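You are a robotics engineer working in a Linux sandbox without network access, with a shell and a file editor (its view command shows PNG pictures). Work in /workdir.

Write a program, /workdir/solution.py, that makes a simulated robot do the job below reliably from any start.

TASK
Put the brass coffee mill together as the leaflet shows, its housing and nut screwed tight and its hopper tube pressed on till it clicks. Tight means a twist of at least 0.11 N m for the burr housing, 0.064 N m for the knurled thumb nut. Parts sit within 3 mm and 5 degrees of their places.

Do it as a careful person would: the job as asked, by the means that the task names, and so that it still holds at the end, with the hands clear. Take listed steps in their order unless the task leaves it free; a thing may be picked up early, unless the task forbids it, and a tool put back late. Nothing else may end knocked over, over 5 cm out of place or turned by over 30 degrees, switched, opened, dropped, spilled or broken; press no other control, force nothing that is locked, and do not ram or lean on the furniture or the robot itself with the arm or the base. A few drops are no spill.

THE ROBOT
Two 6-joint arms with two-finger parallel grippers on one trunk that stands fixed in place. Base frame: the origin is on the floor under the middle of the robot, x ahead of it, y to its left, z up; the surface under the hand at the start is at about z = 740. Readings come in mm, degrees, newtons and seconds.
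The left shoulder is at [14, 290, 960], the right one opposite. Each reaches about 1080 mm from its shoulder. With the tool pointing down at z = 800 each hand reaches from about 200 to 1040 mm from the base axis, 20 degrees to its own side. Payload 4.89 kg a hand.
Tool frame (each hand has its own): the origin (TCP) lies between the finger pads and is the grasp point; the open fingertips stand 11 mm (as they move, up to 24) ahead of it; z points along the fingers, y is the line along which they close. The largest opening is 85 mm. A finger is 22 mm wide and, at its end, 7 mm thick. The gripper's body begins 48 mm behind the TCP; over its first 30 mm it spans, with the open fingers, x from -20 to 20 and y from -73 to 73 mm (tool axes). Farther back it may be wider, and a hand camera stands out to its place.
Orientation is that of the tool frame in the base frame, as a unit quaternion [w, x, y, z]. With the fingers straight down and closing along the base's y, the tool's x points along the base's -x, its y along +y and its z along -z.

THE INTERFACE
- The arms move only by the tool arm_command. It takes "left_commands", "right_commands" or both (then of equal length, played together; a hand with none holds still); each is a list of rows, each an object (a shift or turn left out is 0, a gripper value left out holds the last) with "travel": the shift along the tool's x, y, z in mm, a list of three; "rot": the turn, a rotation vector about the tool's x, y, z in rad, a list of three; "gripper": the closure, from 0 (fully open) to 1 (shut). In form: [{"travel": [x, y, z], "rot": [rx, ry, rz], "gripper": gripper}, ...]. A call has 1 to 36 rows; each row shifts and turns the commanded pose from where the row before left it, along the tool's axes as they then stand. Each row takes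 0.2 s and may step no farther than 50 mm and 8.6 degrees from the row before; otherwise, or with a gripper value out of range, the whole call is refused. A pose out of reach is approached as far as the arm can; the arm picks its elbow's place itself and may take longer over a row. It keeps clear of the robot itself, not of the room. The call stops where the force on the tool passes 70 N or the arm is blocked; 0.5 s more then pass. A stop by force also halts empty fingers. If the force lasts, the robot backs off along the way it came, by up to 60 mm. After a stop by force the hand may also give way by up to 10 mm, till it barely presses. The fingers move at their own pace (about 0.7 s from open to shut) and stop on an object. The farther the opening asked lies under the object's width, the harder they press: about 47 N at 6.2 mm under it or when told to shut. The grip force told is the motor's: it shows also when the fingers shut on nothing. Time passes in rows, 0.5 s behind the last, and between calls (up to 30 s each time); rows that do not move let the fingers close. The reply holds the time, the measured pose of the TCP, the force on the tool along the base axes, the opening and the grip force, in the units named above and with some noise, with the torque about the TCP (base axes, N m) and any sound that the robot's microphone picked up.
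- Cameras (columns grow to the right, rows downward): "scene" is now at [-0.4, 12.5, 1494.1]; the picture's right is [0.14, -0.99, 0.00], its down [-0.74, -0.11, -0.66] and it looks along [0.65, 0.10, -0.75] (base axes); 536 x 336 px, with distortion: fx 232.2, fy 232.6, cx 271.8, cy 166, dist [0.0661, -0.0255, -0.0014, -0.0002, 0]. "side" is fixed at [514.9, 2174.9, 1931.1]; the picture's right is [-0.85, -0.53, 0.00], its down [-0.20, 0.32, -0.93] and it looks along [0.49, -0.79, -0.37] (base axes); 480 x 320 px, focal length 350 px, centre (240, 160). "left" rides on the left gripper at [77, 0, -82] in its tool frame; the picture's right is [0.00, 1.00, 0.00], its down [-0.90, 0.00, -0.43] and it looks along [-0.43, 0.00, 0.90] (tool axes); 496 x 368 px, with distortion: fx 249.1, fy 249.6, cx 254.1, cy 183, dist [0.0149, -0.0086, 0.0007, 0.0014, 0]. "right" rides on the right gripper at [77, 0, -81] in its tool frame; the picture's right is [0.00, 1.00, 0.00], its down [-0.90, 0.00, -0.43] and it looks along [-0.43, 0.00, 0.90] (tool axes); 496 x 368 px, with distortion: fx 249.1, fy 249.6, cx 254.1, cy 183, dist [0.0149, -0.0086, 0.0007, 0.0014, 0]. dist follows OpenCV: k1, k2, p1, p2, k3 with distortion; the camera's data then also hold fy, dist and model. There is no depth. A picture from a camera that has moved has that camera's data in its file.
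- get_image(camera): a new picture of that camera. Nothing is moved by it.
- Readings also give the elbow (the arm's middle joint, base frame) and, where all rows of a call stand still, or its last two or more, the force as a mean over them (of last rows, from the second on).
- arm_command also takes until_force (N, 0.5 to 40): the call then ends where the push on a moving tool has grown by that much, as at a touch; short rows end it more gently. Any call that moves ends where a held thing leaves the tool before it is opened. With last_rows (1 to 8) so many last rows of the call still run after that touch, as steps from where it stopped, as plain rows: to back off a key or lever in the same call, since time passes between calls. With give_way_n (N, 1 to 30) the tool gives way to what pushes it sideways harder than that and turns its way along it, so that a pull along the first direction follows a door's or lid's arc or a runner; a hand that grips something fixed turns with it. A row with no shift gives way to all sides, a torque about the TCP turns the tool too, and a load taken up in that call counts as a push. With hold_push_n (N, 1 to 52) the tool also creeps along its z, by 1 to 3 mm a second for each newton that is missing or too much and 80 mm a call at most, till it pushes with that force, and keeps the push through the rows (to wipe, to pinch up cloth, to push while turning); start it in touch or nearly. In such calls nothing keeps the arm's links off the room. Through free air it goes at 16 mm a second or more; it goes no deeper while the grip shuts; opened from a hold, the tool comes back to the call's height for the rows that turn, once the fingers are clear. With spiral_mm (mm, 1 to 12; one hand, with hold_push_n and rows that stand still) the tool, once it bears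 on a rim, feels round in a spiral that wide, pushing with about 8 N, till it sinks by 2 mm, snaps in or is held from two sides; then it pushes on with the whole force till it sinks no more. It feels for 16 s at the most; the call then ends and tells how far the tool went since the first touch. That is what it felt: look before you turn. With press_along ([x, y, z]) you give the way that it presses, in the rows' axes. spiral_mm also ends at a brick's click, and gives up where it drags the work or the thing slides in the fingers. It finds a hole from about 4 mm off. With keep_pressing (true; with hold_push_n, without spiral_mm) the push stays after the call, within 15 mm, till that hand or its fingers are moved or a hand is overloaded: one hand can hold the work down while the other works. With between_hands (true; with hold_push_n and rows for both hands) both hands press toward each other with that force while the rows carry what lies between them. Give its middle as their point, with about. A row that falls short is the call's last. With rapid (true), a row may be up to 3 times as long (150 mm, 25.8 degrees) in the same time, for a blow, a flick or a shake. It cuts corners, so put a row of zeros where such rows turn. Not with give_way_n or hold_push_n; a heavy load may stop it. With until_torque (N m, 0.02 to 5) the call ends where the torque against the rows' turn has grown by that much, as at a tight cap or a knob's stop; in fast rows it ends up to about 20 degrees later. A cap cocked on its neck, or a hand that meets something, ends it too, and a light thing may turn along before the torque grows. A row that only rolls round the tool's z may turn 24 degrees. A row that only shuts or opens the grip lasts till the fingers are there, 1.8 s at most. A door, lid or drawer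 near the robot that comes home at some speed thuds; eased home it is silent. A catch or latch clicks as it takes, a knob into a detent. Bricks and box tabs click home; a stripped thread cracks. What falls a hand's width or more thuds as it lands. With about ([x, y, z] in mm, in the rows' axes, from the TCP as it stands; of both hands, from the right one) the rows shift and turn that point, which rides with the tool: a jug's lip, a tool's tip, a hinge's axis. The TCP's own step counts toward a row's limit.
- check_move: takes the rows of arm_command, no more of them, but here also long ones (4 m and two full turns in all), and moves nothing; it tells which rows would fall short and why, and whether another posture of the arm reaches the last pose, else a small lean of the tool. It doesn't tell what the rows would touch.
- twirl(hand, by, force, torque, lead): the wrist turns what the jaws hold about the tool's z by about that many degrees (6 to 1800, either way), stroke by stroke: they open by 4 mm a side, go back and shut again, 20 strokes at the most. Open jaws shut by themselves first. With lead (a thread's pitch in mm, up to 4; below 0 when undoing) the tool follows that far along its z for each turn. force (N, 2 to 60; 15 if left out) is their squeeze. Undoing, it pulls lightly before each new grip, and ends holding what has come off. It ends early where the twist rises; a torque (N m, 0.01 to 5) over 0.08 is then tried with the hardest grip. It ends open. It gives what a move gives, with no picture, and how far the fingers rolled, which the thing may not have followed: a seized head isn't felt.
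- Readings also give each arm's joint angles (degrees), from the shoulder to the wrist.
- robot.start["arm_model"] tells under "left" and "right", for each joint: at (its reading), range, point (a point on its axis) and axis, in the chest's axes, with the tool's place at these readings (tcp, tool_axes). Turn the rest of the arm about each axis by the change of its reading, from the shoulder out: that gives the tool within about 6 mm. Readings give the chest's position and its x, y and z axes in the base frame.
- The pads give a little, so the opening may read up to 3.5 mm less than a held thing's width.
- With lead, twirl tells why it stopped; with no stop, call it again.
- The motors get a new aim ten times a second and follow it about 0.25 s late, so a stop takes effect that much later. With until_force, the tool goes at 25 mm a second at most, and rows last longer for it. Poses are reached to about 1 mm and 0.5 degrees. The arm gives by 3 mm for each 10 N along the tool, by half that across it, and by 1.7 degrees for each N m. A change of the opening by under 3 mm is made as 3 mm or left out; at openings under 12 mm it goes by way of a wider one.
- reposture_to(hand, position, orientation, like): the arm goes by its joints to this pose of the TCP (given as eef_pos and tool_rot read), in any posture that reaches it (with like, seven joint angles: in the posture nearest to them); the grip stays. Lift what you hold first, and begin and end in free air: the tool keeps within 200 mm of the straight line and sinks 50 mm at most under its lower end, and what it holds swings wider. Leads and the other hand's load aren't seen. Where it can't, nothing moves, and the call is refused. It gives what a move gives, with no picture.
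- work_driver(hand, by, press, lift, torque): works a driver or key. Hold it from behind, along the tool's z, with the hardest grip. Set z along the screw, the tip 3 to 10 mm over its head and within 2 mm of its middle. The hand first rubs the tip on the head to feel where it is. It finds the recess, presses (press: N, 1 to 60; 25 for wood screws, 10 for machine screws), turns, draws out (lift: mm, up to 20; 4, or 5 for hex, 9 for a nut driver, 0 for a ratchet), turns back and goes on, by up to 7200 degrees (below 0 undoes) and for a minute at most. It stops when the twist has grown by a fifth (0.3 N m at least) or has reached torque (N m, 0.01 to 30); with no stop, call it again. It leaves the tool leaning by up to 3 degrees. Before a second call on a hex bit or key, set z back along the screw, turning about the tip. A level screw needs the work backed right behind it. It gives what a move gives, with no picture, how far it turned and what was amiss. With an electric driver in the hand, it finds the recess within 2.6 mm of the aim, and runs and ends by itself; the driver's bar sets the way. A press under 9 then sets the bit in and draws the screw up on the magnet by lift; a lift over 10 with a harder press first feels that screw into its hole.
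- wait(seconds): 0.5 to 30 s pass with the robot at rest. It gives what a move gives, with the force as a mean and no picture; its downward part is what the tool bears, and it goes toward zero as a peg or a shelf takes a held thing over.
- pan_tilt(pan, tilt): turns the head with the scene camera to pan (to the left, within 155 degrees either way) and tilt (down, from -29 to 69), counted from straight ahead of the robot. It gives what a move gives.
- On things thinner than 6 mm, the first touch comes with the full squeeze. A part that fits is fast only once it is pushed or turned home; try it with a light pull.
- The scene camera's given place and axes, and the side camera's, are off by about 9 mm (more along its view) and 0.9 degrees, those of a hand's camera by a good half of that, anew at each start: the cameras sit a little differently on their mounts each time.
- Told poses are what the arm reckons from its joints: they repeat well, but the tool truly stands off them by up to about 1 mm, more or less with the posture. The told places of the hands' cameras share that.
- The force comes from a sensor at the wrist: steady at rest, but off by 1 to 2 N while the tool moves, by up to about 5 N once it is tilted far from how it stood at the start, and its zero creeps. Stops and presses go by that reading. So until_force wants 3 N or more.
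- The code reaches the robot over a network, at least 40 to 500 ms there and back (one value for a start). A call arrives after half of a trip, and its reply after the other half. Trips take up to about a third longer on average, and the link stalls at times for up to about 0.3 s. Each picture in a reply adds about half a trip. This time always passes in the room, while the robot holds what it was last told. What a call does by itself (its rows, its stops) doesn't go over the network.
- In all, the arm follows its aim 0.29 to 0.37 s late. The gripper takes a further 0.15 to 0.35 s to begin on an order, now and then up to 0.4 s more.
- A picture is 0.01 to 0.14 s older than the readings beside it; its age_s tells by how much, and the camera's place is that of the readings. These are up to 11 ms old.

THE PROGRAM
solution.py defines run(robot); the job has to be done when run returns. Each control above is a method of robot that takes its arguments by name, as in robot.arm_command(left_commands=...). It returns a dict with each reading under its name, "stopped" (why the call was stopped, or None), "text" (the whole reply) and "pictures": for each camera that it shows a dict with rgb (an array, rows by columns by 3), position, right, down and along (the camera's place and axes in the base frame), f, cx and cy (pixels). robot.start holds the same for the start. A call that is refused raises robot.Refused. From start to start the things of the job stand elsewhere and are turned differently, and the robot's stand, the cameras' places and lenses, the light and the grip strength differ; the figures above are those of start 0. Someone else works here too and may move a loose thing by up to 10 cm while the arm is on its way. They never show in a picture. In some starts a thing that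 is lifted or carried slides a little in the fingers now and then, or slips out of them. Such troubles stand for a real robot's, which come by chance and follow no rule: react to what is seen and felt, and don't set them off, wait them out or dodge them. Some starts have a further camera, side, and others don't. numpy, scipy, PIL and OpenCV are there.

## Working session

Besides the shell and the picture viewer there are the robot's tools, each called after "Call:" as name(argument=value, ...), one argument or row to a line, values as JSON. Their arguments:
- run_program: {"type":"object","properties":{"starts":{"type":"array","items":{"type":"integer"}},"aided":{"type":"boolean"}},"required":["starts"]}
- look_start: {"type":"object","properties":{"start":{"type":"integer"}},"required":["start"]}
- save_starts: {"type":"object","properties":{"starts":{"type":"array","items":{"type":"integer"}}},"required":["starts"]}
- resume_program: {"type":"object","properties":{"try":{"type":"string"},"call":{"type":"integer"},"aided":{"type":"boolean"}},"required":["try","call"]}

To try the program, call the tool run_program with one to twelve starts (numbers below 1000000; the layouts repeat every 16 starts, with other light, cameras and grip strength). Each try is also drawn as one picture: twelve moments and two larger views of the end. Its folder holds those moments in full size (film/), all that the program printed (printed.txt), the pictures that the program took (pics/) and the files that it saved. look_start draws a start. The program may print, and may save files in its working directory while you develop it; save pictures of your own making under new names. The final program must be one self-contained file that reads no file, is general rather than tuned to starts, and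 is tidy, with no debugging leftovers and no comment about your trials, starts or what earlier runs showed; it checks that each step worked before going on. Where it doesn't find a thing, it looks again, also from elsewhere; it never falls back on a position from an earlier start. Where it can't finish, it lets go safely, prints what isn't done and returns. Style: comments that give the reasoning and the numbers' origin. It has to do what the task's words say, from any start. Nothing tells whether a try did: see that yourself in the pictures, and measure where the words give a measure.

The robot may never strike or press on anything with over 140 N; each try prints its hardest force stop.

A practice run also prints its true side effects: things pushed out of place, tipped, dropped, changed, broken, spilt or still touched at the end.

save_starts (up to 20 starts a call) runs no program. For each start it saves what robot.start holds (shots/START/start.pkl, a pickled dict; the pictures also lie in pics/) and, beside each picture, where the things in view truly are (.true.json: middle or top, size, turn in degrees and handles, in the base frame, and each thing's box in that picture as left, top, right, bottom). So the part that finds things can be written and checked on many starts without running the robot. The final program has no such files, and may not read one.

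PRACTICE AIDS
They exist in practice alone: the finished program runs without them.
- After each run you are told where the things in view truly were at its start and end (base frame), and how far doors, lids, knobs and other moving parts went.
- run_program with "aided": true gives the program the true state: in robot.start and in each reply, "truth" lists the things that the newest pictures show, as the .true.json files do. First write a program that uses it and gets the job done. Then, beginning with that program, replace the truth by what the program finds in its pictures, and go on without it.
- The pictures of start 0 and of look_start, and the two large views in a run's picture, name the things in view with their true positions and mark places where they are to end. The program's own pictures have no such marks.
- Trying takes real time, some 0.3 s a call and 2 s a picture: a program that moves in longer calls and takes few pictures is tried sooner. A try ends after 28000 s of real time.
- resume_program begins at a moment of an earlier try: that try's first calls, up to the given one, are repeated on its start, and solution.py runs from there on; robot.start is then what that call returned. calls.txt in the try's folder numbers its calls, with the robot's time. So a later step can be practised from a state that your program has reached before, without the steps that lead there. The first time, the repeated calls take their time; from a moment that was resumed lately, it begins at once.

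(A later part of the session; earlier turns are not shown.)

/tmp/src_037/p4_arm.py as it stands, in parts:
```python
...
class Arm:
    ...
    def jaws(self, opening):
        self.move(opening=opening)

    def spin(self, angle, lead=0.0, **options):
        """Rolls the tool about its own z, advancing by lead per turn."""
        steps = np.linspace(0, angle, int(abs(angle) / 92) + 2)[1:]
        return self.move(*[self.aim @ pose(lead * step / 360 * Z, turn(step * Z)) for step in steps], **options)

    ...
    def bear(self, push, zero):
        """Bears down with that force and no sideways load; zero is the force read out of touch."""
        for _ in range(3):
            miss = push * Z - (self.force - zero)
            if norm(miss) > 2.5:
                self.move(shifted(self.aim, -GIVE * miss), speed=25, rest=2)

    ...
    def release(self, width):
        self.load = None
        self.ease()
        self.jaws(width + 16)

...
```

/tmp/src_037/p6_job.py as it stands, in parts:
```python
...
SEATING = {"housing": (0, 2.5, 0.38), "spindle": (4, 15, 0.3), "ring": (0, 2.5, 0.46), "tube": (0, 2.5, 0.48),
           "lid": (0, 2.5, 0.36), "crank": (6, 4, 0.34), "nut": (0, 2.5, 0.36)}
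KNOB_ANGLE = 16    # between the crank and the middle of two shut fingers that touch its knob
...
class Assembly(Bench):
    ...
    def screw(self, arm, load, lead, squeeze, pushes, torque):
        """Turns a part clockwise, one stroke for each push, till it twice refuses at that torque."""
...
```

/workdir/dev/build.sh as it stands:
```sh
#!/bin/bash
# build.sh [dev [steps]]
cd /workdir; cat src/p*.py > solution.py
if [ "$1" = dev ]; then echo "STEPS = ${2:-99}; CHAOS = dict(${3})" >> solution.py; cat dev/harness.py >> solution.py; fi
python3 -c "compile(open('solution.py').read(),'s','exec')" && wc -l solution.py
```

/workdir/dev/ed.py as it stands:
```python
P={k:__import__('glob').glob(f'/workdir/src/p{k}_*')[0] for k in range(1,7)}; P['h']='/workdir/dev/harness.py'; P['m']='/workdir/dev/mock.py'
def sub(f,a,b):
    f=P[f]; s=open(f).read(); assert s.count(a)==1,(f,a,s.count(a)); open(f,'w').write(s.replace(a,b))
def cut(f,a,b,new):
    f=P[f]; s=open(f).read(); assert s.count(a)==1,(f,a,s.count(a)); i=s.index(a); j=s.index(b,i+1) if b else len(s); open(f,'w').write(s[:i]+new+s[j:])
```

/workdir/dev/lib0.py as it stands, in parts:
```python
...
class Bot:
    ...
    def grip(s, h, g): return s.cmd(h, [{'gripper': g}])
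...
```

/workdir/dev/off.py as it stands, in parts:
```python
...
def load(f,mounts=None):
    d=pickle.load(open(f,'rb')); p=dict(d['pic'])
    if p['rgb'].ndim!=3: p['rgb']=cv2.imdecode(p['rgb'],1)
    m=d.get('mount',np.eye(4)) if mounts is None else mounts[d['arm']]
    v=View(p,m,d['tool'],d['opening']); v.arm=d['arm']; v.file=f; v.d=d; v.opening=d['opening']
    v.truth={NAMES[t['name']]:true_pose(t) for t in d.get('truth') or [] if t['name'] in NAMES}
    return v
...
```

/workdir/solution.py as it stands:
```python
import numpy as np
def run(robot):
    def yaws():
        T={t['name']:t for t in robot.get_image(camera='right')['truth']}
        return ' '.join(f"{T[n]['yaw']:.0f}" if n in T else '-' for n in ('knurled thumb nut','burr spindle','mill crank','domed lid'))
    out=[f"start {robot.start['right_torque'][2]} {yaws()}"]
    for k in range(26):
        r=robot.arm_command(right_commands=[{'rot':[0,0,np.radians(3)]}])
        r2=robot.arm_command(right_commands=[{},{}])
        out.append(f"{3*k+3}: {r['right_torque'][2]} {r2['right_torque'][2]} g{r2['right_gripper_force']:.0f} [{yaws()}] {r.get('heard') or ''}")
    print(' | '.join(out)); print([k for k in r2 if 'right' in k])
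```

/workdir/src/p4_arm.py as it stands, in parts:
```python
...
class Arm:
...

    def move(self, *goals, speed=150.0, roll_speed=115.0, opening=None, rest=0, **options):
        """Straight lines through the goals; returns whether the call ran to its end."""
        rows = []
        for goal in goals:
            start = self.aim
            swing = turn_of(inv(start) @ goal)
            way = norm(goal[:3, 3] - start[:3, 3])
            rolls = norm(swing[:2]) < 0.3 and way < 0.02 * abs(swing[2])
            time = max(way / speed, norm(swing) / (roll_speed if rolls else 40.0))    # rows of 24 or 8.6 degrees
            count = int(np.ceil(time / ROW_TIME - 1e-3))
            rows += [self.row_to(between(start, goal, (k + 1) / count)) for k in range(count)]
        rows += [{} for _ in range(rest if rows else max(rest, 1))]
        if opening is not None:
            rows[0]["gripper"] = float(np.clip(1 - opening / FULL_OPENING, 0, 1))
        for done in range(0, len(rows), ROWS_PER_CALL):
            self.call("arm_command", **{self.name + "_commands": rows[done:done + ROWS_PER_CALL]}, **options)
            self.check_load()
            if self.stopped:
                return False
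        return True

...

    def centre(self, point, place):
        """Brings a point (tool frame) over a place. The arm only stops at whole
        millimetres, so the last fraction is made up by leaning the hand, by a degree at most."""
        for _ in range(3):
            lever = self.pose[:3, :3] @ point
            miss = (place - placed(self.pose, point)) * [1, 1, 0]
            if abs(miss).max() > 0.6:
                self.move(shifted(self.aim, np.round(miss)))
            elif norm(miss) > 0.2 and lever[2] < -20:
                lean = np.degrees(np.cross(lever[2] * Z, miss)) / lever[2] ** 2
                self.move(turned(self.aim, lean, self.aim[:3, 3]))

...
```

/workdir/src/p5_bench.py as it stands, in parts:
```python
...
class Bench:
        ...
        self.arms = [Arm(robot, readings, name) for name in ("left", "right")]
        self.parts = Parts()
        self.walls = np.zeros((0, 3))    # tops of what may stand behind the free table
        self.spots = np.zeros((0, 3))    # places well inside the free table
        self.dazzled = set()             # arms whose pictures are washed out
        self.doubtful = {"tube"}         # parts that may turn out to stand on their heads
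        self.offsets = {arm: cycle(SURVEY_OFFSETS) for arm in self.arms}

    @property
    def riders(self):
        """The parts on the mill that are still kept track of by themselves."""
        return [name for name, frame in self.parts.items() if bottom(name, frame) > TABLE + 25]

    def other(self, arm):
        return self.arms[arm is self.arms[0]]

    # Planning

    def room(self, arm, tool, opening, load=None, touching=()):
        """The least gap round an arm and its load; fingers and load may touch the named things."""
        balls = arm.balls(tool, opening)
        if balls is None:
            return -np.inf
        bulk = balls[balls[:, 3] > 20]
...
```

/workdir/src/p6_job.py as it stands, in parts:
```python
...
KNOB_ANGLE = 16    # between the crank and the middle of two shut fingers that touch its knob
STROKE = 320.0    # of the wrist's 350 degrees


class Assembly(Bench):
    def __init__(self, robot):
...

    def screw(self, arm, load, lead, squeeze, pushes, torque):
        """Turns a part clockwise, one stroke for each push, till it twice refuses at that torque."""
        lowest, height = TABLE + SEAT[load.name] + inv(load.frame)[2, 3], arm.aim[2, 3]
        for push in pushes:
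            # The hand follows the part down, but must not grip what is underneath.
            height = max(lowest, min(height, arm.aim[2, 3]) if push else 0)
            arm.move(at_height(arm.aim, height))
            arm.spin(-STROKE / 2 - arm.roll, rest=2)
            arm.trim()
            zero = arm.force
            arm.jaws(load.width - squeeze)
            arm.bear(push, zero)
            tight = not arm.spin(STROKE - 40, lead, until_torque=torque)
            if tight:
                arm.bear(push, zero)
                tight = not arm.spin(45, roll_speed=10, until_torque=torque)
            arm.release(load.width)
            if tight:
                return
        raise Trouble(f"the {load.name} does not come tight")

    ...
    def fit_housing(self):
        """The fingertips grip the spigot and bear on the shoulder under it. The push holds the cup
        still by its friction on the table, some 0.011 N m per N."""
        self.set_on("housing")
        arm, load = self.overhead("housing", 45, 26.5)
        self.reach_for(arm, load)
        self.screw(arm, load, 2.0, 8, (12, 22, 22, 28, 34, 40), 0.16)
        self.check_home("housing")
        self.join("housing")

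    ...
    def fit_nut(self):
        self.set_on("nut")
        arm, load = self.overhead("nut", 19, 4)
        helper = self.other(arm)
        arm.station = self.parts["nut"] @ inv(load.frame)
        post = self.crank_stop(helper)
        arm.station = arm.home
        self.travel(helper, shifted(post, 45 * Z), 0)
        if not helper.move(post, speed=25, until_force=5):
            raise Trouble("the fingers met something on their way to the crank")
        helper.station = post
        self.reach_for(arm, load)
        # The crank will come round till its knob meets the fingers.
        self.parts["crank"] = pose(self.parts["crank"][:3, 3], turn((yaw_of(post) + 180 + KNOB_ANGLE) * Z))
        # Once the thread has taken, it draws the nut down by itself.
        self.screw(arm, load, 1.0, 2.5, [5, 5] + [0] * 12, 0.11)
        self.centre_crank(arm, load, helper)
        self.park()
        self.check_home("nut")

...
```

Call:
resume_program(
  try="037_start210",
  call=343,
  aided=true,
)

```text
start 210: the program ran to its end; ended at 739 s after 79 calls; force stops 0; side effects: gmill nut is still touched; gmill crank is still touched; picture: runs/038_start210/film.png
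truly, at the start (base frame, mm): mill cup middle [852.0, -196.0, 762.0], turned -36.0 degrees; burr spindle middle [684.0, -5.0, 813.0], turned -101.0 degrees; ring burr middle [588.0, 124.0, 752.0], turned 45.0 degrees; domed lid middle [613.0, 450.0, 750.0], turned -66.0 degrees; mill crank middle [810.0, -89.0, 756.0], turned -20.0 degrees; burr housing middle [715.0, 203.0, 756.0], turned 108.0 degrees; hopper tube middle [848.0, 181.0, 765.0], turned -15.0 degrees; knurled thumb nut middle [721.0, 67.0, 746.0], turned -47.0 degrees; spindle block middle [684.0, -5.0, 749.0], turned -101.0 degrees
truly, at the end (base frame, mm): mill cup middle [555.0, 41.0, 763.0], turned -19.0 degrees; burr spindle middle [555.0, 43.0, 848.0], turned 135.0 degrees; ring burr middle [555.0, 42.0, 808.0], turned 44.0 degrees; domed lid middle [555.0, 43.0, 881.0], turned -36.0 degrees; mill crank middle [576.0, 73.0, 908.0], turned 54.0 degrees; burr housing middle [555.0, 42.0, 793.0], turned -159.0 degrees; hopper tube middle [555.0, 42.0, 839.0], turned 22.0 degrees; knurled thumb nut middle [555.0, 45.0, 912.0], turned -77.0 degrees; spindle block middle [684.0, -5.0, 749.0], turned -101.0 degrees; leaflet middle [1033.0, 182.0, 873.0], turned -88.0 degrees
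start 0.0 -50 142 57 -35 | 3: 0.03 0.03 g17 [-53 139 57 -35]  | 6: 0.04 0.02 g17 [-56 139 56 -35]  | 9: 0.05 0.04 g17 [-59 138 56 -35]  | 12: 0.05 0.06 g18 [-62 137 56 -35]  | 15: 0.08 0.08 g17 [-65 137 56 -35]  | 18: 0.08 0.08 g17 [-68 136 56 -35]  | 21: 0.07 0.07 g18 [-68 136 56 -35]  | 24: 0.09 0.08 g18 [-71 135 56 -35]  | 27: 0.1 0.1 g18 [-72 135 55 -35]  | 30: 0.08 0.07 g18 [-71 135 56 -35]  | 33: 0.06 0.05 g18 [-70 136 56 -35]  | 36: 0.03 0.02 g16 [-68 138 56 -35]  | 39: -0.01 -0.02 g18 [-65 141 56 -35]  | 42: 0.03 0.01 g18 [-68 139 56 -35]  | 45: 0.06 0.06 g17 [-70 137 56 -35]  | 48: 0.1 0.09 g18 [-71 136 55 -35]  | 51: 0.09 0.09 g17 [-74 135 55 -35]  | 54: 0.1 0.1 g18 [-77 135 55 -35]  | 57: 0.14 0.13 g18 [-78 133 55 -36]  | 60: 0.16 0.15 g19 [-80 132 55 -36]  | 63: 0.15 0.13 g18 [-80 132 54 -36]  | 66: 0.12 0.13 g19 [-79 132 54 -36]  | 69: 0.12 0.13 g20 [-79 132 54 -36]  | 72: 0.11 0.11 g21 [-79 133 54 -36]  | 75: 0.08 0.06 g20 [-78 134 54 -36]  | 78: 0.04 0.04 g19 [-77 135 54 -36] 
['right_eef_pos', 'right_tool_rot', 'right_wrist_force', 'right_mean force', 'right_torque', 'right_grip_width', 'right_gripper_force', 'right_joint angles', 'right_elbow', "right joints allow a turn about the tool's z of"]
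```

```bash
cd /workdir && cat > /tmp/e.py <<'EOF'
exec(open('/workdir/dev/ed.py').read())
sub(4,'''    @property
    def roll(self):
''','''    @property
    def torque(self):
        """About the vertical; it grows where a clockwise turn is resisted."""
        return self.readings[self.name + "_torque"][2]

    @property
    def roll(self):
''')
sub(4,'''    def centre(self, point, place):
''','''    def wind(self, torque):
        """Rolls the tool on in small steps; returns whether it came to read that torque at rest."""
        for _ in range(12):
            self.spin(3)
            if self.torque >= torque:
                return True
        return False

    def centre(self, point, place):
''')
sub(4,"speed=150.0, roll_speed=115.0, opening","speed=150.0, opening")
sub(4,"(roll_speed if rolls else 40.0))","(115 if rolls else 40))")
sub(6,'''    def screw(self, arm, load, lead, squeeze, pushes, torque):
        """Turns a part clockwise, one stroke for each push, till it twice refuses at that torque."""
''','''    def screw(self, arm, load, lead, squeeze, pushes):
        """Turns a part clockwise, one stroke for each push, till it resists. As the sensor is only
        steady at rest, the last bit is turned step by step, with the hardest grip."""
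        torque = TIGHT[load.name] + TORQUE_MARGIN
''')
cut(6,"            zero = arm.force\n            arm.jaws(load.width - squeeze)","            arm.release(load.width)\n            if tight:",'''            zero, idle = arm.force, arm.torque
            arm.jaws(load.width - squeeze)
            arm.bear(push, zero)
            tight = not arm.spin(STROKE - 40, lead, until_torque=0.85 * torque)
            if tight:
                arm.jaws(0)
                arm.bear(push, zero)
                tight = arm.wind(idle + torque)
''')
sub(6,"(12, 22, 22, 28, 34, 40), 0.16)","(12, 22, 22, 28, 34, 40))")
sub(6,"[5, 5] + [0] * 12, 0.11)","[5, 5] + [0] * 12)")
sub(6,'''STROKE = 320.0    # of the wrist's 350 degrees
''','''STROKE = 320.0     # of the wrist's 350 degrees
TIGHT = {"housing": 0.11, "nut": 0.064}    # as the task asks
TORQUE_MARGIN = 0.06    # 0.03 for a thread's running friction, and as much for the sensor's error
''')
EOF
python3 /tmp/e.py && grep -n roll_speed src/* dev/*.py; dev/build.sh dev; grep -B12 -A14 "did not sit right" runs/037_start209/log.txt | grep -E "sits|##|fit|detect" | cut -c1-170; grep -n "sits crank" runs/037_*/log.txt | cut -c5-90
```

```text
1928 solution.py
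   detect crank [729.61 -54.24 740.  ] tilt [0. 0.] hd 100.3
   fit spot<let_go crank s=0.79 [630.09  10.83 891.49] tilt [-0. -0.] hd -74.4 moved [-0.   -0.61  0.49]
   fit spot_spindle<let_go ? s=0.78 [630.09  11.39 779.  ] tilt [0. 0.] hd 0.0 moved [-0.01 -0.05  0.  ]
## t=695 Trying again: the crank did not sit right.
v070 side_views<sits  sq=16
   fit spot<spot_mill mill up to the lid s=0.78 [629.61  11.45 740.41] tilt [0. 0.] hd -0.0 moved [-0.49  0.01  0.41]
   sits crank True lift 0.0 s=0.49 min 0.10
## t=704 Done: put the crank on
   fit spot<reach_for nut s=0.93 [891.56 104.89 739.85] tilt [0. 0.] hd -0.0 moved [ 1.24 -0.9  -0.12]
/037_start200/log.txt:308:   sits crank True lift -0.5 s=0.44 min 0.06
/037_start201/log.txt:394:   sits crank True lift 0.0 s=0.43 min 0.08
/037_start202/log.txt:384:   sits crank True lift -1.0 s=0.46 min 0.05
/037_start203/log.txt:383:   sits crank True lift 0.5 s=0.57 min 0.11
/037_start204/log.txt:413:   sits crank True lift 0.5 s=0.40 min 0.14
/037_start205/log.txt:403:   sits crank True lift 0.5 s=0.54 min 0.12
/037_start206/log.txt:362:   sits crank True lift -0.5 s=0.51 min 0.17
/037_start207/log.txt:332:   sits crank True lift 0.5 s=0.34 min 0.11
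/037_start208/log.txt:364:   sits crank True lift -0.5 s=0.59 min 0.07
/037_start209/log.txt:341:   sits crank False lift -0.5 s=0.34 min 0.03
/037_start209/log.txt:394:   sits crank True lift 0.0 s=0.49 min 0.10
/037_start210/log.txt:365:   sits crank True lift 0.5 s=0.46 min 0.10
/037_start211/log.txt:360:   sits crank True lift 1.0 s=0.51 min 0.16
```

```bash
cd /workdir && sed -i 's/"crank": (6, 4, 0.34)/"crank": (6, 4, 0.31)/' src/p6_job.py && dev/build.sh dev && rm -rf /tmp/src_039 && cp -r src /tmp/src_039
```

```text
1928 solution.py
```

Call:
run_program(
  starts=[212,213,214,215,216,217,218,219,220,221,222,223],
)

```text
start 212: the program ran to its end; ended at 767 s after 383 calls; force stops 0; side effects: none; picture: runs/039_start212/film.png
truly, at the start (base frame, mm): mill cup middle [816.0, 189.0, 762.0], turned -2.0 degrees; burr spindle middle [817.0, -201.0, 813.0], turned -126.0 degrees; ring burr middle [610.0, -179.0, 752.0], turned 165.0 degrees; domed lid middle [631.0, -68.0, 750.0], turned -17.0 degrees; mill crank middle [565.0, -391.0, 756.0], turned -112.0 degrees; burr housing middle [710.0, 23.0, 756.0], turned -76.0 degrees; hopper tube middle [512.0, -10.0, 765.0], turned 88.0 degrees; knurled thumb nut middle [707.0, -238.0, 746.0], turned -138.0 degrees; spindle block middle [817.0, -200.0, 749.0], turned -126.0 degrees
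truly, at the end (base frame, mm): mill cup middle [619.0, 24.0, 762.0], turned -31.0 degrees; burr spindle middle [619.0, 23.0, 847.0], turned -171.0 degrees; ring burr middle [619.0, 24.0, 807.0], turned 58.0 degrees; domed lid middle [619.0, 23.0, 881.0], turned -60.0 degrees; mill crank middle [583.0, 17.0, 907.0], turned -171.0 degrees; burr housing middle [619.0, 24.0, 793.0], turned -76.0 degrees; hopper tube middle [619.0, 24.0, 839.0], turned -121.0 degrees; knurled thumb nut middle [619.0, 23.0, 912.0], turned -45.0 degrees
t=767 end cpu 54 calls 382

start 213: the program ran to its end; ended at 749 s after 342 calls; force stops 0; side effects: none; picture: runs/039_start213/film.png
truly, at the start (base frame, mm): mill cup middle [625.0, -144.0, 762.0], turned -110.0 degrees; burr spindle middle [669.0, 46.0, 813.0], turned -59.0 degrees; ring burr middle [816.0, 193.0, 752.0], turned -101.0 degrees; domed lid middle [589.0, 231.0, 750.0], turned -165.0 degrees; mill crank middle [800.0, 261.0, 756.0], turned -23.0 degrees; burr housing middle [727.0, 165.0, 756.0], turned 114.0 degrees; hopper tube middle [764.0, 345.0, 765.0], turned -15.0 degrees; knurled thumb nut middle [533.0, 43.0, 746.0], turned 12.0 degrees; spindle block middle [668.0, 46.0, 749.0], turned -59.0 degrees
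truly, at the end (base frame, mm): mill cup middle [623.0, -143.0, 762.0], turned -109.0 degrees; domed lid middle [623.0, -144.0, 881.0], turned -107.0 degrees; mill crank middle [587.0, -140.0, 907.0], turned 174.0 degrees; burr housing middle [623.0, -143.0, 793.0], turned 56.0 degrees; hopper tube middle [623.0, -143.0, 839.0], turned 5.0 degrees; knurled thumb nut middle [623.0, -144.0, 912.0], turned -11.0 degrees
t=748 end cpu 56 calls 341

start 214: the program ran to its end; ended at 843 s after 355 calls; force stops 0; side effects: none; picture: runs/039_start214/film.png
truly, at the start (base frame, mm): mill cup middle [779.0, 4.0, 762.0], turned 1.0 degrees; burr spindle middle [918.0, -119.0, 813.0], turned -96.0 degrees; ring burr middle [817.0, -99.0, 752.0], turned 25.0 degrees; domed lid middle [756.0, 215.0, 750.0], turned 135.0 degrees; mill crank middle [804.0, -228.0, 756.0], turned 19.0 degrees; burr housing middle [853.0, 143.0, 756.0], turned -44.0 degrees; hopper tube middle [653.0, 32.0, 765.0], turned 80.0 degrees; knurled thumb nut middle [948.0, 56.0, 746.0], turned 142.0 degrees
truly, at the end (base frame, mm): mill cup middle [669.0, -78.0, 762.0], turned 1.0 degrees; domed lid middle [669.0, -78.0, 881.0], turned 133.0 degrees; mill crank middle [648.0, -109.0, 907.0], turned -124.0 degrees; burr housing middle [669.0, -78.0, 793.0], turned 165.0 degrees; hopper tube middle [669.0, -78.0, 839.0], turned 59.0 degrees; knurled thumb nut middle [669.0, -79.0, 912.0], turned -158.0 degrees
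t=219 Trying again: the left arm was stopped on its way.
t=842 end cpu 53 calls 354

start 215: the program ran to its end; ended at 693 s after 346 calls; force stops 0; side effects: none; picture: runs/039_start215/film.png
truly, at the start (base frame, mm): mill cup middle [810.0, 150.0, 762.0], turned -42.0 degrees; burr spindle middle [664.0, -55.0, 813.0], turned -80.0 degrees; ring burr middle [707.0, -240.0, 752.0], turned -149.0 degrees; domed lid middle [582.0, 126.0, 750.0], turned 85.0 degrees; mill crank middle [507.0, -76.0, 756.0], turned 161.0 degrees; burr housing middle [586.0, 277.0, 756.0], turned 80.0 degrees; hopper tube middle [682.0, 130.0, 765.0], turned 50.0 degrees; knurled thumb nut middle [743.0, -33.0, 746.0], turned 19.0 degrees; spindle block middle [664.0, -55.0, 749.0], turned -80.0 degrees
truly, at the end (base frame, mm): mill cup middle [557.0, 21.0, 762.0], turned 21.0 degrees; burr spindle middle [556.0, 21.0, 847.0], turned -144.0 degrees; ring burr middle [556.0, 21.0, 807.0], turned 132.0 degrees; domed lid middle [556.0, 21.0, 881.0], turned 114.0 degrees; mill crank middle [535.0, 50.0, 907.0], turned 126.0 degrees; burr housing middle [557.0, 21.0, 793.0], turned 113.0 degrees; hopper tube middle [557.0, 21.0, 839.0], turned 164.0 degrees; knurled thumb nut middle [556.0, 21.0, 912.0], turned 9.0 degrees
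t=693 end cpu 57 calls 345

start 216: the program ran to its end; ended at 704 s after 351 calls; force stops 0; side effects: none; picture: runs/039_start216/film.png
truly, at the start (base frame, mm): mill cup middle [627.0, 138.0, 762.0], turned -147.0 degrees; burr spindle middle [659.0, -31.0, 813.0], turned -117.0 degrees; ring burr middle [528.0, -56.0, 752.0], turned 120.0 degrees; domed lid middle [750.0, 133.0, 750.0], turned 141.0 degrees; mill crank middle [732.0, -210.0, 756.0], turned -124.0 degrees; burr housing middle [704.0, 406.0, 756.0], turned 176.0 degrees; hopper tube middle [601.0, 359.0, 765.0], turned -160.0 degrees; knurled thumb nut middle [821.0, 202.0, 746.0], turned 157.0 degrees; spindle block middle [659.0, -31.0, 749.0], turned -117.0 degrees
truly, at the end (base frame, mm): mill cup middle [624.0, 140.0, 762.0], turned -145.0 degrees; burr spindle middle [624.0, 139.0, 847.0], turned 81.0 degrees; ring burr middle [624.0, 140.0, 807.0], turned 44.0 degrees; domed lid middle [624.0, 139.0, 881.0], turned 156.0 degrees; mill crank middle [618.0, 103.0, 907.0], turned -99.0 degrees; burr housing middle [624.0, 140.0, 793.0], turned -16.0 degrees; hopper tube middle [624.0, 140.0, 839.0], turned -75.0 degrees; knurled thumb nut middle [624.0, 139.0, 912.0], turned 67.0 degrees
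t=55 Trying again: the housing is not where it was.
t=704 end cpu 62 calls 350

start 217: the program ran to its end; ended at 1072 s after 532 calls; force stops 0; side effects: none; picture: runs/039_start217/film.png
truly, at the start (base frame, mm): mill cup middle [643.0, 276.0, 762.0], turned 131.0 degrees; burr spindle middle [729.0, 134.0, 813.0], turned -100.0 degrees; ring burr middle [634.0, 140.0, 752.0], turned -176.0 degrees; domed lid middle [516.0, 318.0, 750.0], turned -148.0 degrees; mill crank middle [775.0, 243.0, 756.0], turned 17.0 degrees; burr housing middle [679.0, 542.0, 756.0], turned -73.0 degrees; hopper tube middle [671.0, 406.0, 765.0], turned 81.0 degrees; knurled thumb nut middle [553.0, 155.0, 746.0], turned 94.0 degrees; spindle block middle [729.0, 135.0, 749.0], turned -100.0 degrees
truly, at the end (base frame, mm): mill cup middle [636.0, 0.0, 762.0], turned 146.0 degrees; domed lid middle [636.0, 0.0, 881.0], turned -70.0 degrees; mill crank middle [600.0, 5.0, 907.0], turned 171.0 degrees; burr housing middle [636.0, 0.0, 793.0], turned -29.0 degrees; hopper tube middle [636.0, 0.0, 839.0], turned -36.0 degrees; knurled thumb nut middle [635.0, 0.0, 912.0], turned -160.0 degrees
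t=56 Trying again: the cup is not where it was.
t=131 Trying again: the housing is not in the fingers.
t=390 Trying again: the left arm was stopped on its way.
t=408 Trying again: the tube is not in the fingers.
t=473 Trying again: the tube is not in the fingers.
t=674 Trying again: the nut is not in the fingers.
t=714 Trying again: the nut is not in the fingers.
t=971 Trying again: the right arm was stopped on its way.
t=1072 end cpu 87 calls 531

start 218: the program ran to its end; ended at 864 s after 356 calls; force stops 0; side effects: none; picture: runs/039_start218/film.png
truly, at the start (base frame, mm): mill cup middle [704.0, 115.0, 762.0], turned -47.0 degrees; burr spindle middle [664.0, -49.0, 813.0], turned -74.0 degrees; ring burr middle [798.0, 106.0, 752.0], turned 114.0 degrees; domed lid middle [868.0, 236.0, 750.0], turned 139.0 degrees; mill crank middle [563.0, -153.0, 756.0], turned -53.0 degrees; burr housing middle [899.0, 139.0, 756.0], turned 129.0 degrees; hopper tube middle [668.0, 249.0, 765.0], turned -70.0 degrees; knurled thumb nut middle [630.0, 96.0, 746.0], turned 2.0 degrees; spindle block middle [664.0, -49.0, 749.0], turned -74.0 degrees
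truly, at the end (base frame, mm): mill cup middle [567.0, 42.0, 762.0], turned -46.0 degrees; burr spindle middle [567.0, 42.0, 847.0], turned -162.0 degrees; ring burr middle [567.0, 41.0, 807.0], turned 1.0 degrees; domed lid middle [567.0, 41.0, 881.0], turned 117.0 degrees; mill crank middle [532.0, 30.0, 907.0], turned -162.0 degrees; burr housing middle [567.0, 42.0, 793.0], turned -50.0 degrees; hopper tube middle [567.0, 42.0, 839.0], turned 77.0 degrees; knurled thumb nut middle [566.0, 41.0, 912.0], turned -55.0 degrees
t=863 end cpu 56 calls 355

start 219: the program ran to its end; ended at 832 s after 445 calls; force stops 0; side effects: none; picture: runs/039_start219/film.png
truly, at the start (base frame, mm): mill cup middle [722.0, 293.0, 762.0], turned -77.0 degrees; burr spindle middle [855.0, -143.0, 813.0], turned -61.0 degrees; ring burr middle [790.0, -52.0, 752.0], turned 23.0 degrees; domed lid middle [886.0, 54.0, 750.0], turned -118.0 degrees; mill crank middle [639.0, -152.0, 756.0], turned -52.0 degrees; burr housing middle [832.0, 169.0, 756.0], turned 73.0 degrees; hopper tube middle [683.0, -20.0, 765.0], turned 114.0 degrees; knurled thumb nut middle [788.0, 30.0, 746.0], turned -150.0 degrees; spindle block middle [855.0, -143.0, 749.0], turned -61.0 degrees
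truly, at the end (base frame, mm): mill cup middle [626.0, 73.0, 762.0], turned -133.0 degrees; burr spindle middle [626.0, 73.0, 847.0], turned -46.0 degrees; ring burr middle [626.0, 73.0, 807.0], turned 35.0 degrees; domed lid middle [626.0, 73.0, 881.0], turned -58.0 degrees; mill crank middle [600.0, 100.0, 907.0], turned 134.0 degrees; burr housing middle [626.0, 73.0, 793.0], turned -104.0 degrees; hopper tube middle [626.0, 73.0, 839.0], turned -100.0 degrees; knurled thumb nut middle [625.0, 74.0, 912.0], turned -59.0 degrees
t=588 Trying again: the nut does not go in.
t=832 end cpu 62 calls 444

start 220: the program ran to its end; ended at 862 s after 384 calls; force stops 0; side effects: none; picture: runs/039_start220/film.png
truly, at the start (base frame, mm): mill cup middle [674.0, 195.0, 762.0], turned -1.0 degrees; burr spindle middle [756.0, -66.0, 813.0], turned -123.0 degrees; ring burr middle [563.0, -187.0, 752.0], turned -134.0 degrees; domed lid middle [612.0, -44.0, 750.0], turned 53.0 degrees; mill crank middle [831.0, -205.0, 756.0], turned -165.0 degrees; burr housing middle [710.0, 296.0, 756.0], turned 62.0 degrees; hopper tube middle [783.0, 127.0, 765.0], turned 17.0 degrees; knurled thumb nut middle [736.0, -366.0, 746.0], turned 14.0 degrees; spindle block middle [756.0, -66.0, 749.0], turned -123.0 degrees
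truly, at the end (base frame, mm): mill cup middle [649.0, 42.0, 762.0], turned 0.0 degrees; burr spindle middle [649.0, 42.0, 847.0], turned 107.0 degrees; domed lid middle [649.0, 41.0, 881.0], turned 51.0 degrees; mill crank middle [614.0, 31.0, 907.0], turned -163.0 degrees; burr housing middle [649.0, 42.0, 793.0], turned -147.0 degrees; hopper tube middle [649.0, 42.0, 839.0], turned -116.0 degrees; knurled thumb nut middle [649.0, 41.0, 912.0], turned 77.0 degrees
t=862 end cpu 58 calls 383

start 221: the program ran to its end; ended at 844 s after 378 calls; force stops 0; side effects: none; picture: runs/039_start221/film.png
truly, at the start (base frame, mm): mill cup middle [797.0, 163.0, 762.0], turned 80.0 degrees; burr spindle middle [810.0, -191.0, 813.0], turned -73.0 degrees; ring burr middle [599.0, -57.0, 752.0], turned -105.0 degrees; domed lid middle [572.0, 148.0, 750.0], turned 108.0 degrees; mill crank middle [538.0, -406.0, 756.0], turned -103.0 degrees; burr housing middle [761.0, -35.0, 756.0], turned -42.0 degrees; hopper tube middle [611.0, 34.0, 765.0], turned -131.0 degrees; knurled thumb nut middle [837.0, -267.0, 746.0], turned 172.0 degrees; spindle block middle [810.0, -191.0, 749.0], turned -73.0 degrees
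truly, at the end (base frame, mm): mill cup middle [682.0, -66.0, 762.0], turned 134.0 degrees; burr spindle middle [681.0, -66.0, 847.0], turned -82.0 degrees; ring burr middle [682.0, -65.0, 807.0], turned -52.0 degrees; domed lid middle [681.0, -66.0, 881.0], turned -155.0 degrees; mill crank middle [645.0, -71.0, 907.0], turned -172.0 degrees; burr housing middle [682.0, -66.0, 793.0], turned -77.0 degrees; hopper tube middle [682.0, -66.0, 839.0], turned -81.0 degrees; knurled thumb nut middle [681.0, -66.0, 912.0], turned 20.0 degrees
t=62 Trying again: the cup is not where it was.
t=843 end cpu 60 calls 377

start 222: the program ran to its end; ended at 1103 s after 498 calls; force stops 0; side effects: none; picture: runs/039_start222/film.png
truly, at the start (base frame, mm): mill cup middle [780.0, 32.0, 762.0], turned 124.0 degrees; burr spindle middle [925.0, 21.0, 813.0], turned -50.0 degrees; ring burr middle [693.0, -92.0, 752.0], turned -104.0 degrees; domed lid middle [872.0, 388.0, 750.0], turned 94.0 degrees; mill crank middle [921.0, -212.0, 756.0], turned 65.0 degrees; burr housing middle [705.0, 304.0, 756.0], turned -78.0 degrees; hopper tube middle [913.0, 185.0, 765.0], turned -66.0 degrees; knurled thumb nut middle [964.0, 113.0, 746.0], turned -166.0 degrees
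truly, at the end (base frame, mm): mill cup middle [685.0, 0.0, 762.0], turned 126.0 degrees; burr spindle middle [685.0, 0.0, 847.0], turned 127.0 degrees; domed lid middle [685.0, 0.0, 881.0], turned 60.0 degrees; mill crank middle [707.0, -29.0, 907.0], turned -53.0 degrees; burr housing middle [685.0, 0.0, 793.0], turned 29.0 degrees; hopper tube middle [685.0, 0.0, 839.0], turned 37.0 degrees; knurled thumb nut middle [686.0, 0.0, 912.0], turned 138.0 degrees
t=737 Trying again: the nut does not go in.
t=993 Trying again: the left arm was stopped on its way.
t=1102 end cpu 72 calls 497

start 223: the program ran to its end; ended at 1411 s after 726 calls; force stops 0; side effects: none; picture: runs/039_start223/film.png
truly, at the start (base frame, mm): mill cup middle [802.0, 173.0, 762.0], turned -159.0 degrees; burr spindle middle [830.0, 30.0, 813.0], turned -103.0 degrees; ring burr middle [650.0, 14.0, 752.0], turned -130.0 degrees; domed lid middle [774.0, 510.0, 750.0], turned 157.0 degrees; mill crank middle [600.0, 219.0, 756.0], turned 56.0 degrees; burr housing middle [848.0, 334.0, 756.0], turned -27.0 degrees; hopper tube middle [689.0, 371.0, 765.0], turned 23.0 degrees; knurled thumb nut middle [950.0, -168.0, 746.0], turned 40.0 degrees; spindle block middle [830.0, 30.0, 749.0], turned -103.0 degrees
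truly, at the end (base frame, mm): mill cup middle [606.0, -58.0, 762.0], turned 170.0 degrees; burr spindle middle [607.0, -58.0, 847.0], turned 30.0 degrees; ring burr middle [606.0, -58.0, 807.0], turned 171.0 degrees; domed lid middle [606.0, -57.0, 881.0], turned 125.0 degrees; mill crank middle [589.0, -26.0, 907.0], turned 119.0 degrees; burr housing middle [606.0, -58.0, 793.0], turned 59.0 degrees; hopper tube middle [606.0, -58.0, 839.0], turned -60.0 degrees; knurled thumb nut middle [606.0, -57.0, 912.0], turned 94.0 degrees
t=100 Trying again: the housing is not in the fingers.
t=252 Trying again: the spindle is not in the fingers.
t=300 Trying again: the spindle is nowhere to be seen.
t=305 Trying again: the spindle has not been found yet.
t=346 Trying again: the spindle is nowhere to be seen.
t=350 Trying again: the spindle has not been found yet.
t=467 Trying again: the spindle is not where it was.
t=565 Trying again: the spindle is not in the fingers.
t=616 Trying again: the spindle is not in the fingers.
t=792 Trying again: the tube has moved in the fingers.
t=1068 Trying again: the crank does not go in.
t=1076 Trying again: the crank is not in the fingers.
t=1140 Trying again: the crank is not in the fingers.
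t=1410 end cpu 119 calls 725
```

```bash
cd /workdir; cat > dev/tq.sh <<'EOF'
for d in /workdir/runs/$1; do echo -n "${d##*start}: "; grep -E "spin<wind|HEARD|spin<screw.*STOP" $d/log.txt | sed -E 's/.*spin<screw.*STOP.*/|/; s/.*HEARD (.*)/\1/; s/.*Tz=(-?)0\.([0-9]+).*/\1.\2/' | tr '\n' ' '; echo; done
EOF
chmod +x dev/tq.sh; dev/tq.sh '039*'; for s in 214 217 222; do grep -B2 "stopped on its way" runs/039_start$s/log.txt | cut -c1-260; done
```

```text
212: | .3 snap | .05 .11 .17 
213: | .2 snap | .01 .0 .05 .13 
214: | .31 snap | .01 .01 .01 .06 .11 .19 
215: | .28 snap | .0 .0 .0 .0 .03 .04 .09 .15 
216: | .18 snap | .03 .01 .04 .11 .17 
217: | .28 snap | -.01 -.01 -.02 -.01 -.01 -.01 -.01 .01 .07 .1 .18 | .03 .01 .08 .11 .16 
218: | .32 snap | .0 .0 .0 -.01 .01 .01 .05 .12 .16 
219: | .31 snap | .02 .01 .02 .03 .04 .12 .16 
220: | .29 snap | .0 .05 .1 .16 
221: | .32 snap | .02 .1 .12 .2 
222: | .3 snap | .01 .02 .02 .0 .06 .1 .17 | .02 .08 .11 .16 
223: | .27 snap | .0 .0 .05 .09 .14 
## t=212 Done: screw the burr housing into the cup
c92 t=218.8 l travel<travel n=24 p=[ 406.3  552.6 1059.5] daim=[23.7  7.4  0.5] yaw=1.9 q7=40 w=84.8 g=0.2 F=[-0.17  0.63 -0.03] Tz=-0.01  
## t=219 Trying again: the left arm was stopped on its way.
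## t=385 Done: put the ring burr in
c188 t=389.9 l travel<reach_for n=18 p=[641.8 418.  838.6] daim=[28.3 -5.6 -0.7] yaw=84.8 q7=-47 w=79.2 g=0.1 F=[-0.7 -0.4 -0.6] Tz=0.1  
## t=390 Trying again: the left arm was stopped on its way.
--
c477 t=964.8 r jaws<release n=1 p=[636.2  -1.2 933.7] daim=[0.  0.2 0. ] yaw=-224.5 q7=-110 w=35.1 g=0.1 F=[-0.08  0.26 -0.38] Tz=-0.03  
c478 t=971.0 r travel<park n=27 p=[ 454.5 -568.  1061.1] daim=[-24.5   8.   -1.1] yaw=2.6 q7=-42 w=35.1 g=0.1 F=[-0.32 -0.01 -0.17] Tz=0.01  
## t=971 Trying again: the right arm was stopped on its way.
c448 t=987.2 l jaws<release n=1 p=[684.8  -0.2 933.4] daim=[-0.  -0.3  0.4] yaw=19.9 q7=-44 w=35.4 g=0.1 F=[-0.26  0.81 -0.31] Tz=0.0  
c449 t=992.8 l travel<park n=23 p=[ 396.8  544.2 1060.4] daim=[33.2 15.8 -0.4] yaw=3.2 q7=39 w=35.4 g=0.1 F=[ 0.19  0.34 -0.43] Tz=0.0  
## t=993 Trying again: the left arm was stopped on its way.
```

```bash
cd /workdir && for s in 214 222; do grep -E -A7 "spin<screw.*STOP" runs/039_start$s/log.txt | sed -E 's/ g=.* Tz/ Tz/' | cut -c1-150 | if [ $s = 214 ]; then head -8; else sed -n 10,14p; fi; done; grep -E "spin<screw.*STOP" runs/039_start214/log.txt | head -1 | cut -c130-; grep -c "trim<" runs/039_*/log.txt runs/037_*/log.txt | sed 's/.*://' | tr '\n' ' '
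```

```text
c81 t=195.9 l spin<screw n=16 p=[669.2 -78.5 822.8] daim=[0. 0. 0.] yaw=-26.2 q7=-3 w=44.5 Tz=-0.02 STOP stopped in row 11 (left hand): the torque gre
c82 t=197.8 l jaws<screw n=1 p=[669.  -78.6 822.8] daim=[0.2 0.1 0. ] yaw=-24.1 q7=-5 w=44.5 Tz=-0.02  
c83 t=199.7 l bear<screw n=4 p=[669.  -78.6 822.8] daim=[ 0.3  0.2 -9.2] yaw=-24.1 q7=-5 w=44.5 Tz=0.0  
c84 t=201.3 l bear<screw n=3 p=[669.  -78.6 822.8] daim=[ -0.3   0.7 -10.7] yaw=-24.1 q7=-5 w=44.5 Tz=0.0  
c85 t=203.1 l bear<screw n=3 p=[669.  -78.6 822.8] daim=[ -0.9   1.  -11.2] yaw=-24.1 q7=-5 w=44.5 Tz=0.0  
c86 t=204.3 l spin<wind n=1 p=[669.  -78.6 822.8] daim=[ -0.9   1.  -11.2] yaw=-26.5 q7=-3 w=44.5 Tz=0.31  
c87 t=205.8 l ease<release n=2 p=[668.1 -78.1 822.9] daim=[ 0.1  0.4 -0.1] yaw=-27.1 q7=-2 w=44.5 Tz=-0.01  
c88 t=207.3 l jaws<release n=1 p=[668.  -78.  822.6] daim=[0.2 0.3 0.2] yaw=-27.1 q7=-2 w=60.8 Tz=0.0  
c431 t=961.8 l spin<screw n=16 p=[684.8  -0.2 933.3] daim=[0. 0. 0.] yaw=37.3 q7=-61 w=20.1 Tz=0.06 STOP stopped in row 8 (left hand): the torque grew
c432 t=963.4 l jaws<screw n=1 p=[684.7  -0.3 933.3] daim=[0.1 0.1 0. ] yaw=40.6 q7=-64 w=19.7 Tz=0.01  
c433 t=965.0 l bear<screw n=3 p=[684.7  -0.3 933.3] daim=[ 0.1 -0.2  0.5] yaw=40.6 q7=-64 w=19.7 Tz=0.0  
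c434 t=966.2 l spin<wind n=1 p=[684.7  -0.3 933.3] daim=[ 0.1 -0.2  0.5] yaw=38.1 q7=-62 w=19.7 Tz=0.01  
c435 t=967.4 l spin<wind n=1 p=[684.7  -0.3 933.3] daim=[ 0.1 -0.2  0.5] yaw=34.9 q7=-59 w=19.7 Tz=0.02  
P stopped in row 11 (left hand): the torque grew by the amount asked; th 
25 16 22 18 25 42 22 26 35 28 31 47 11 23 27 26 42 25 28 16 19 29 20 21 
```

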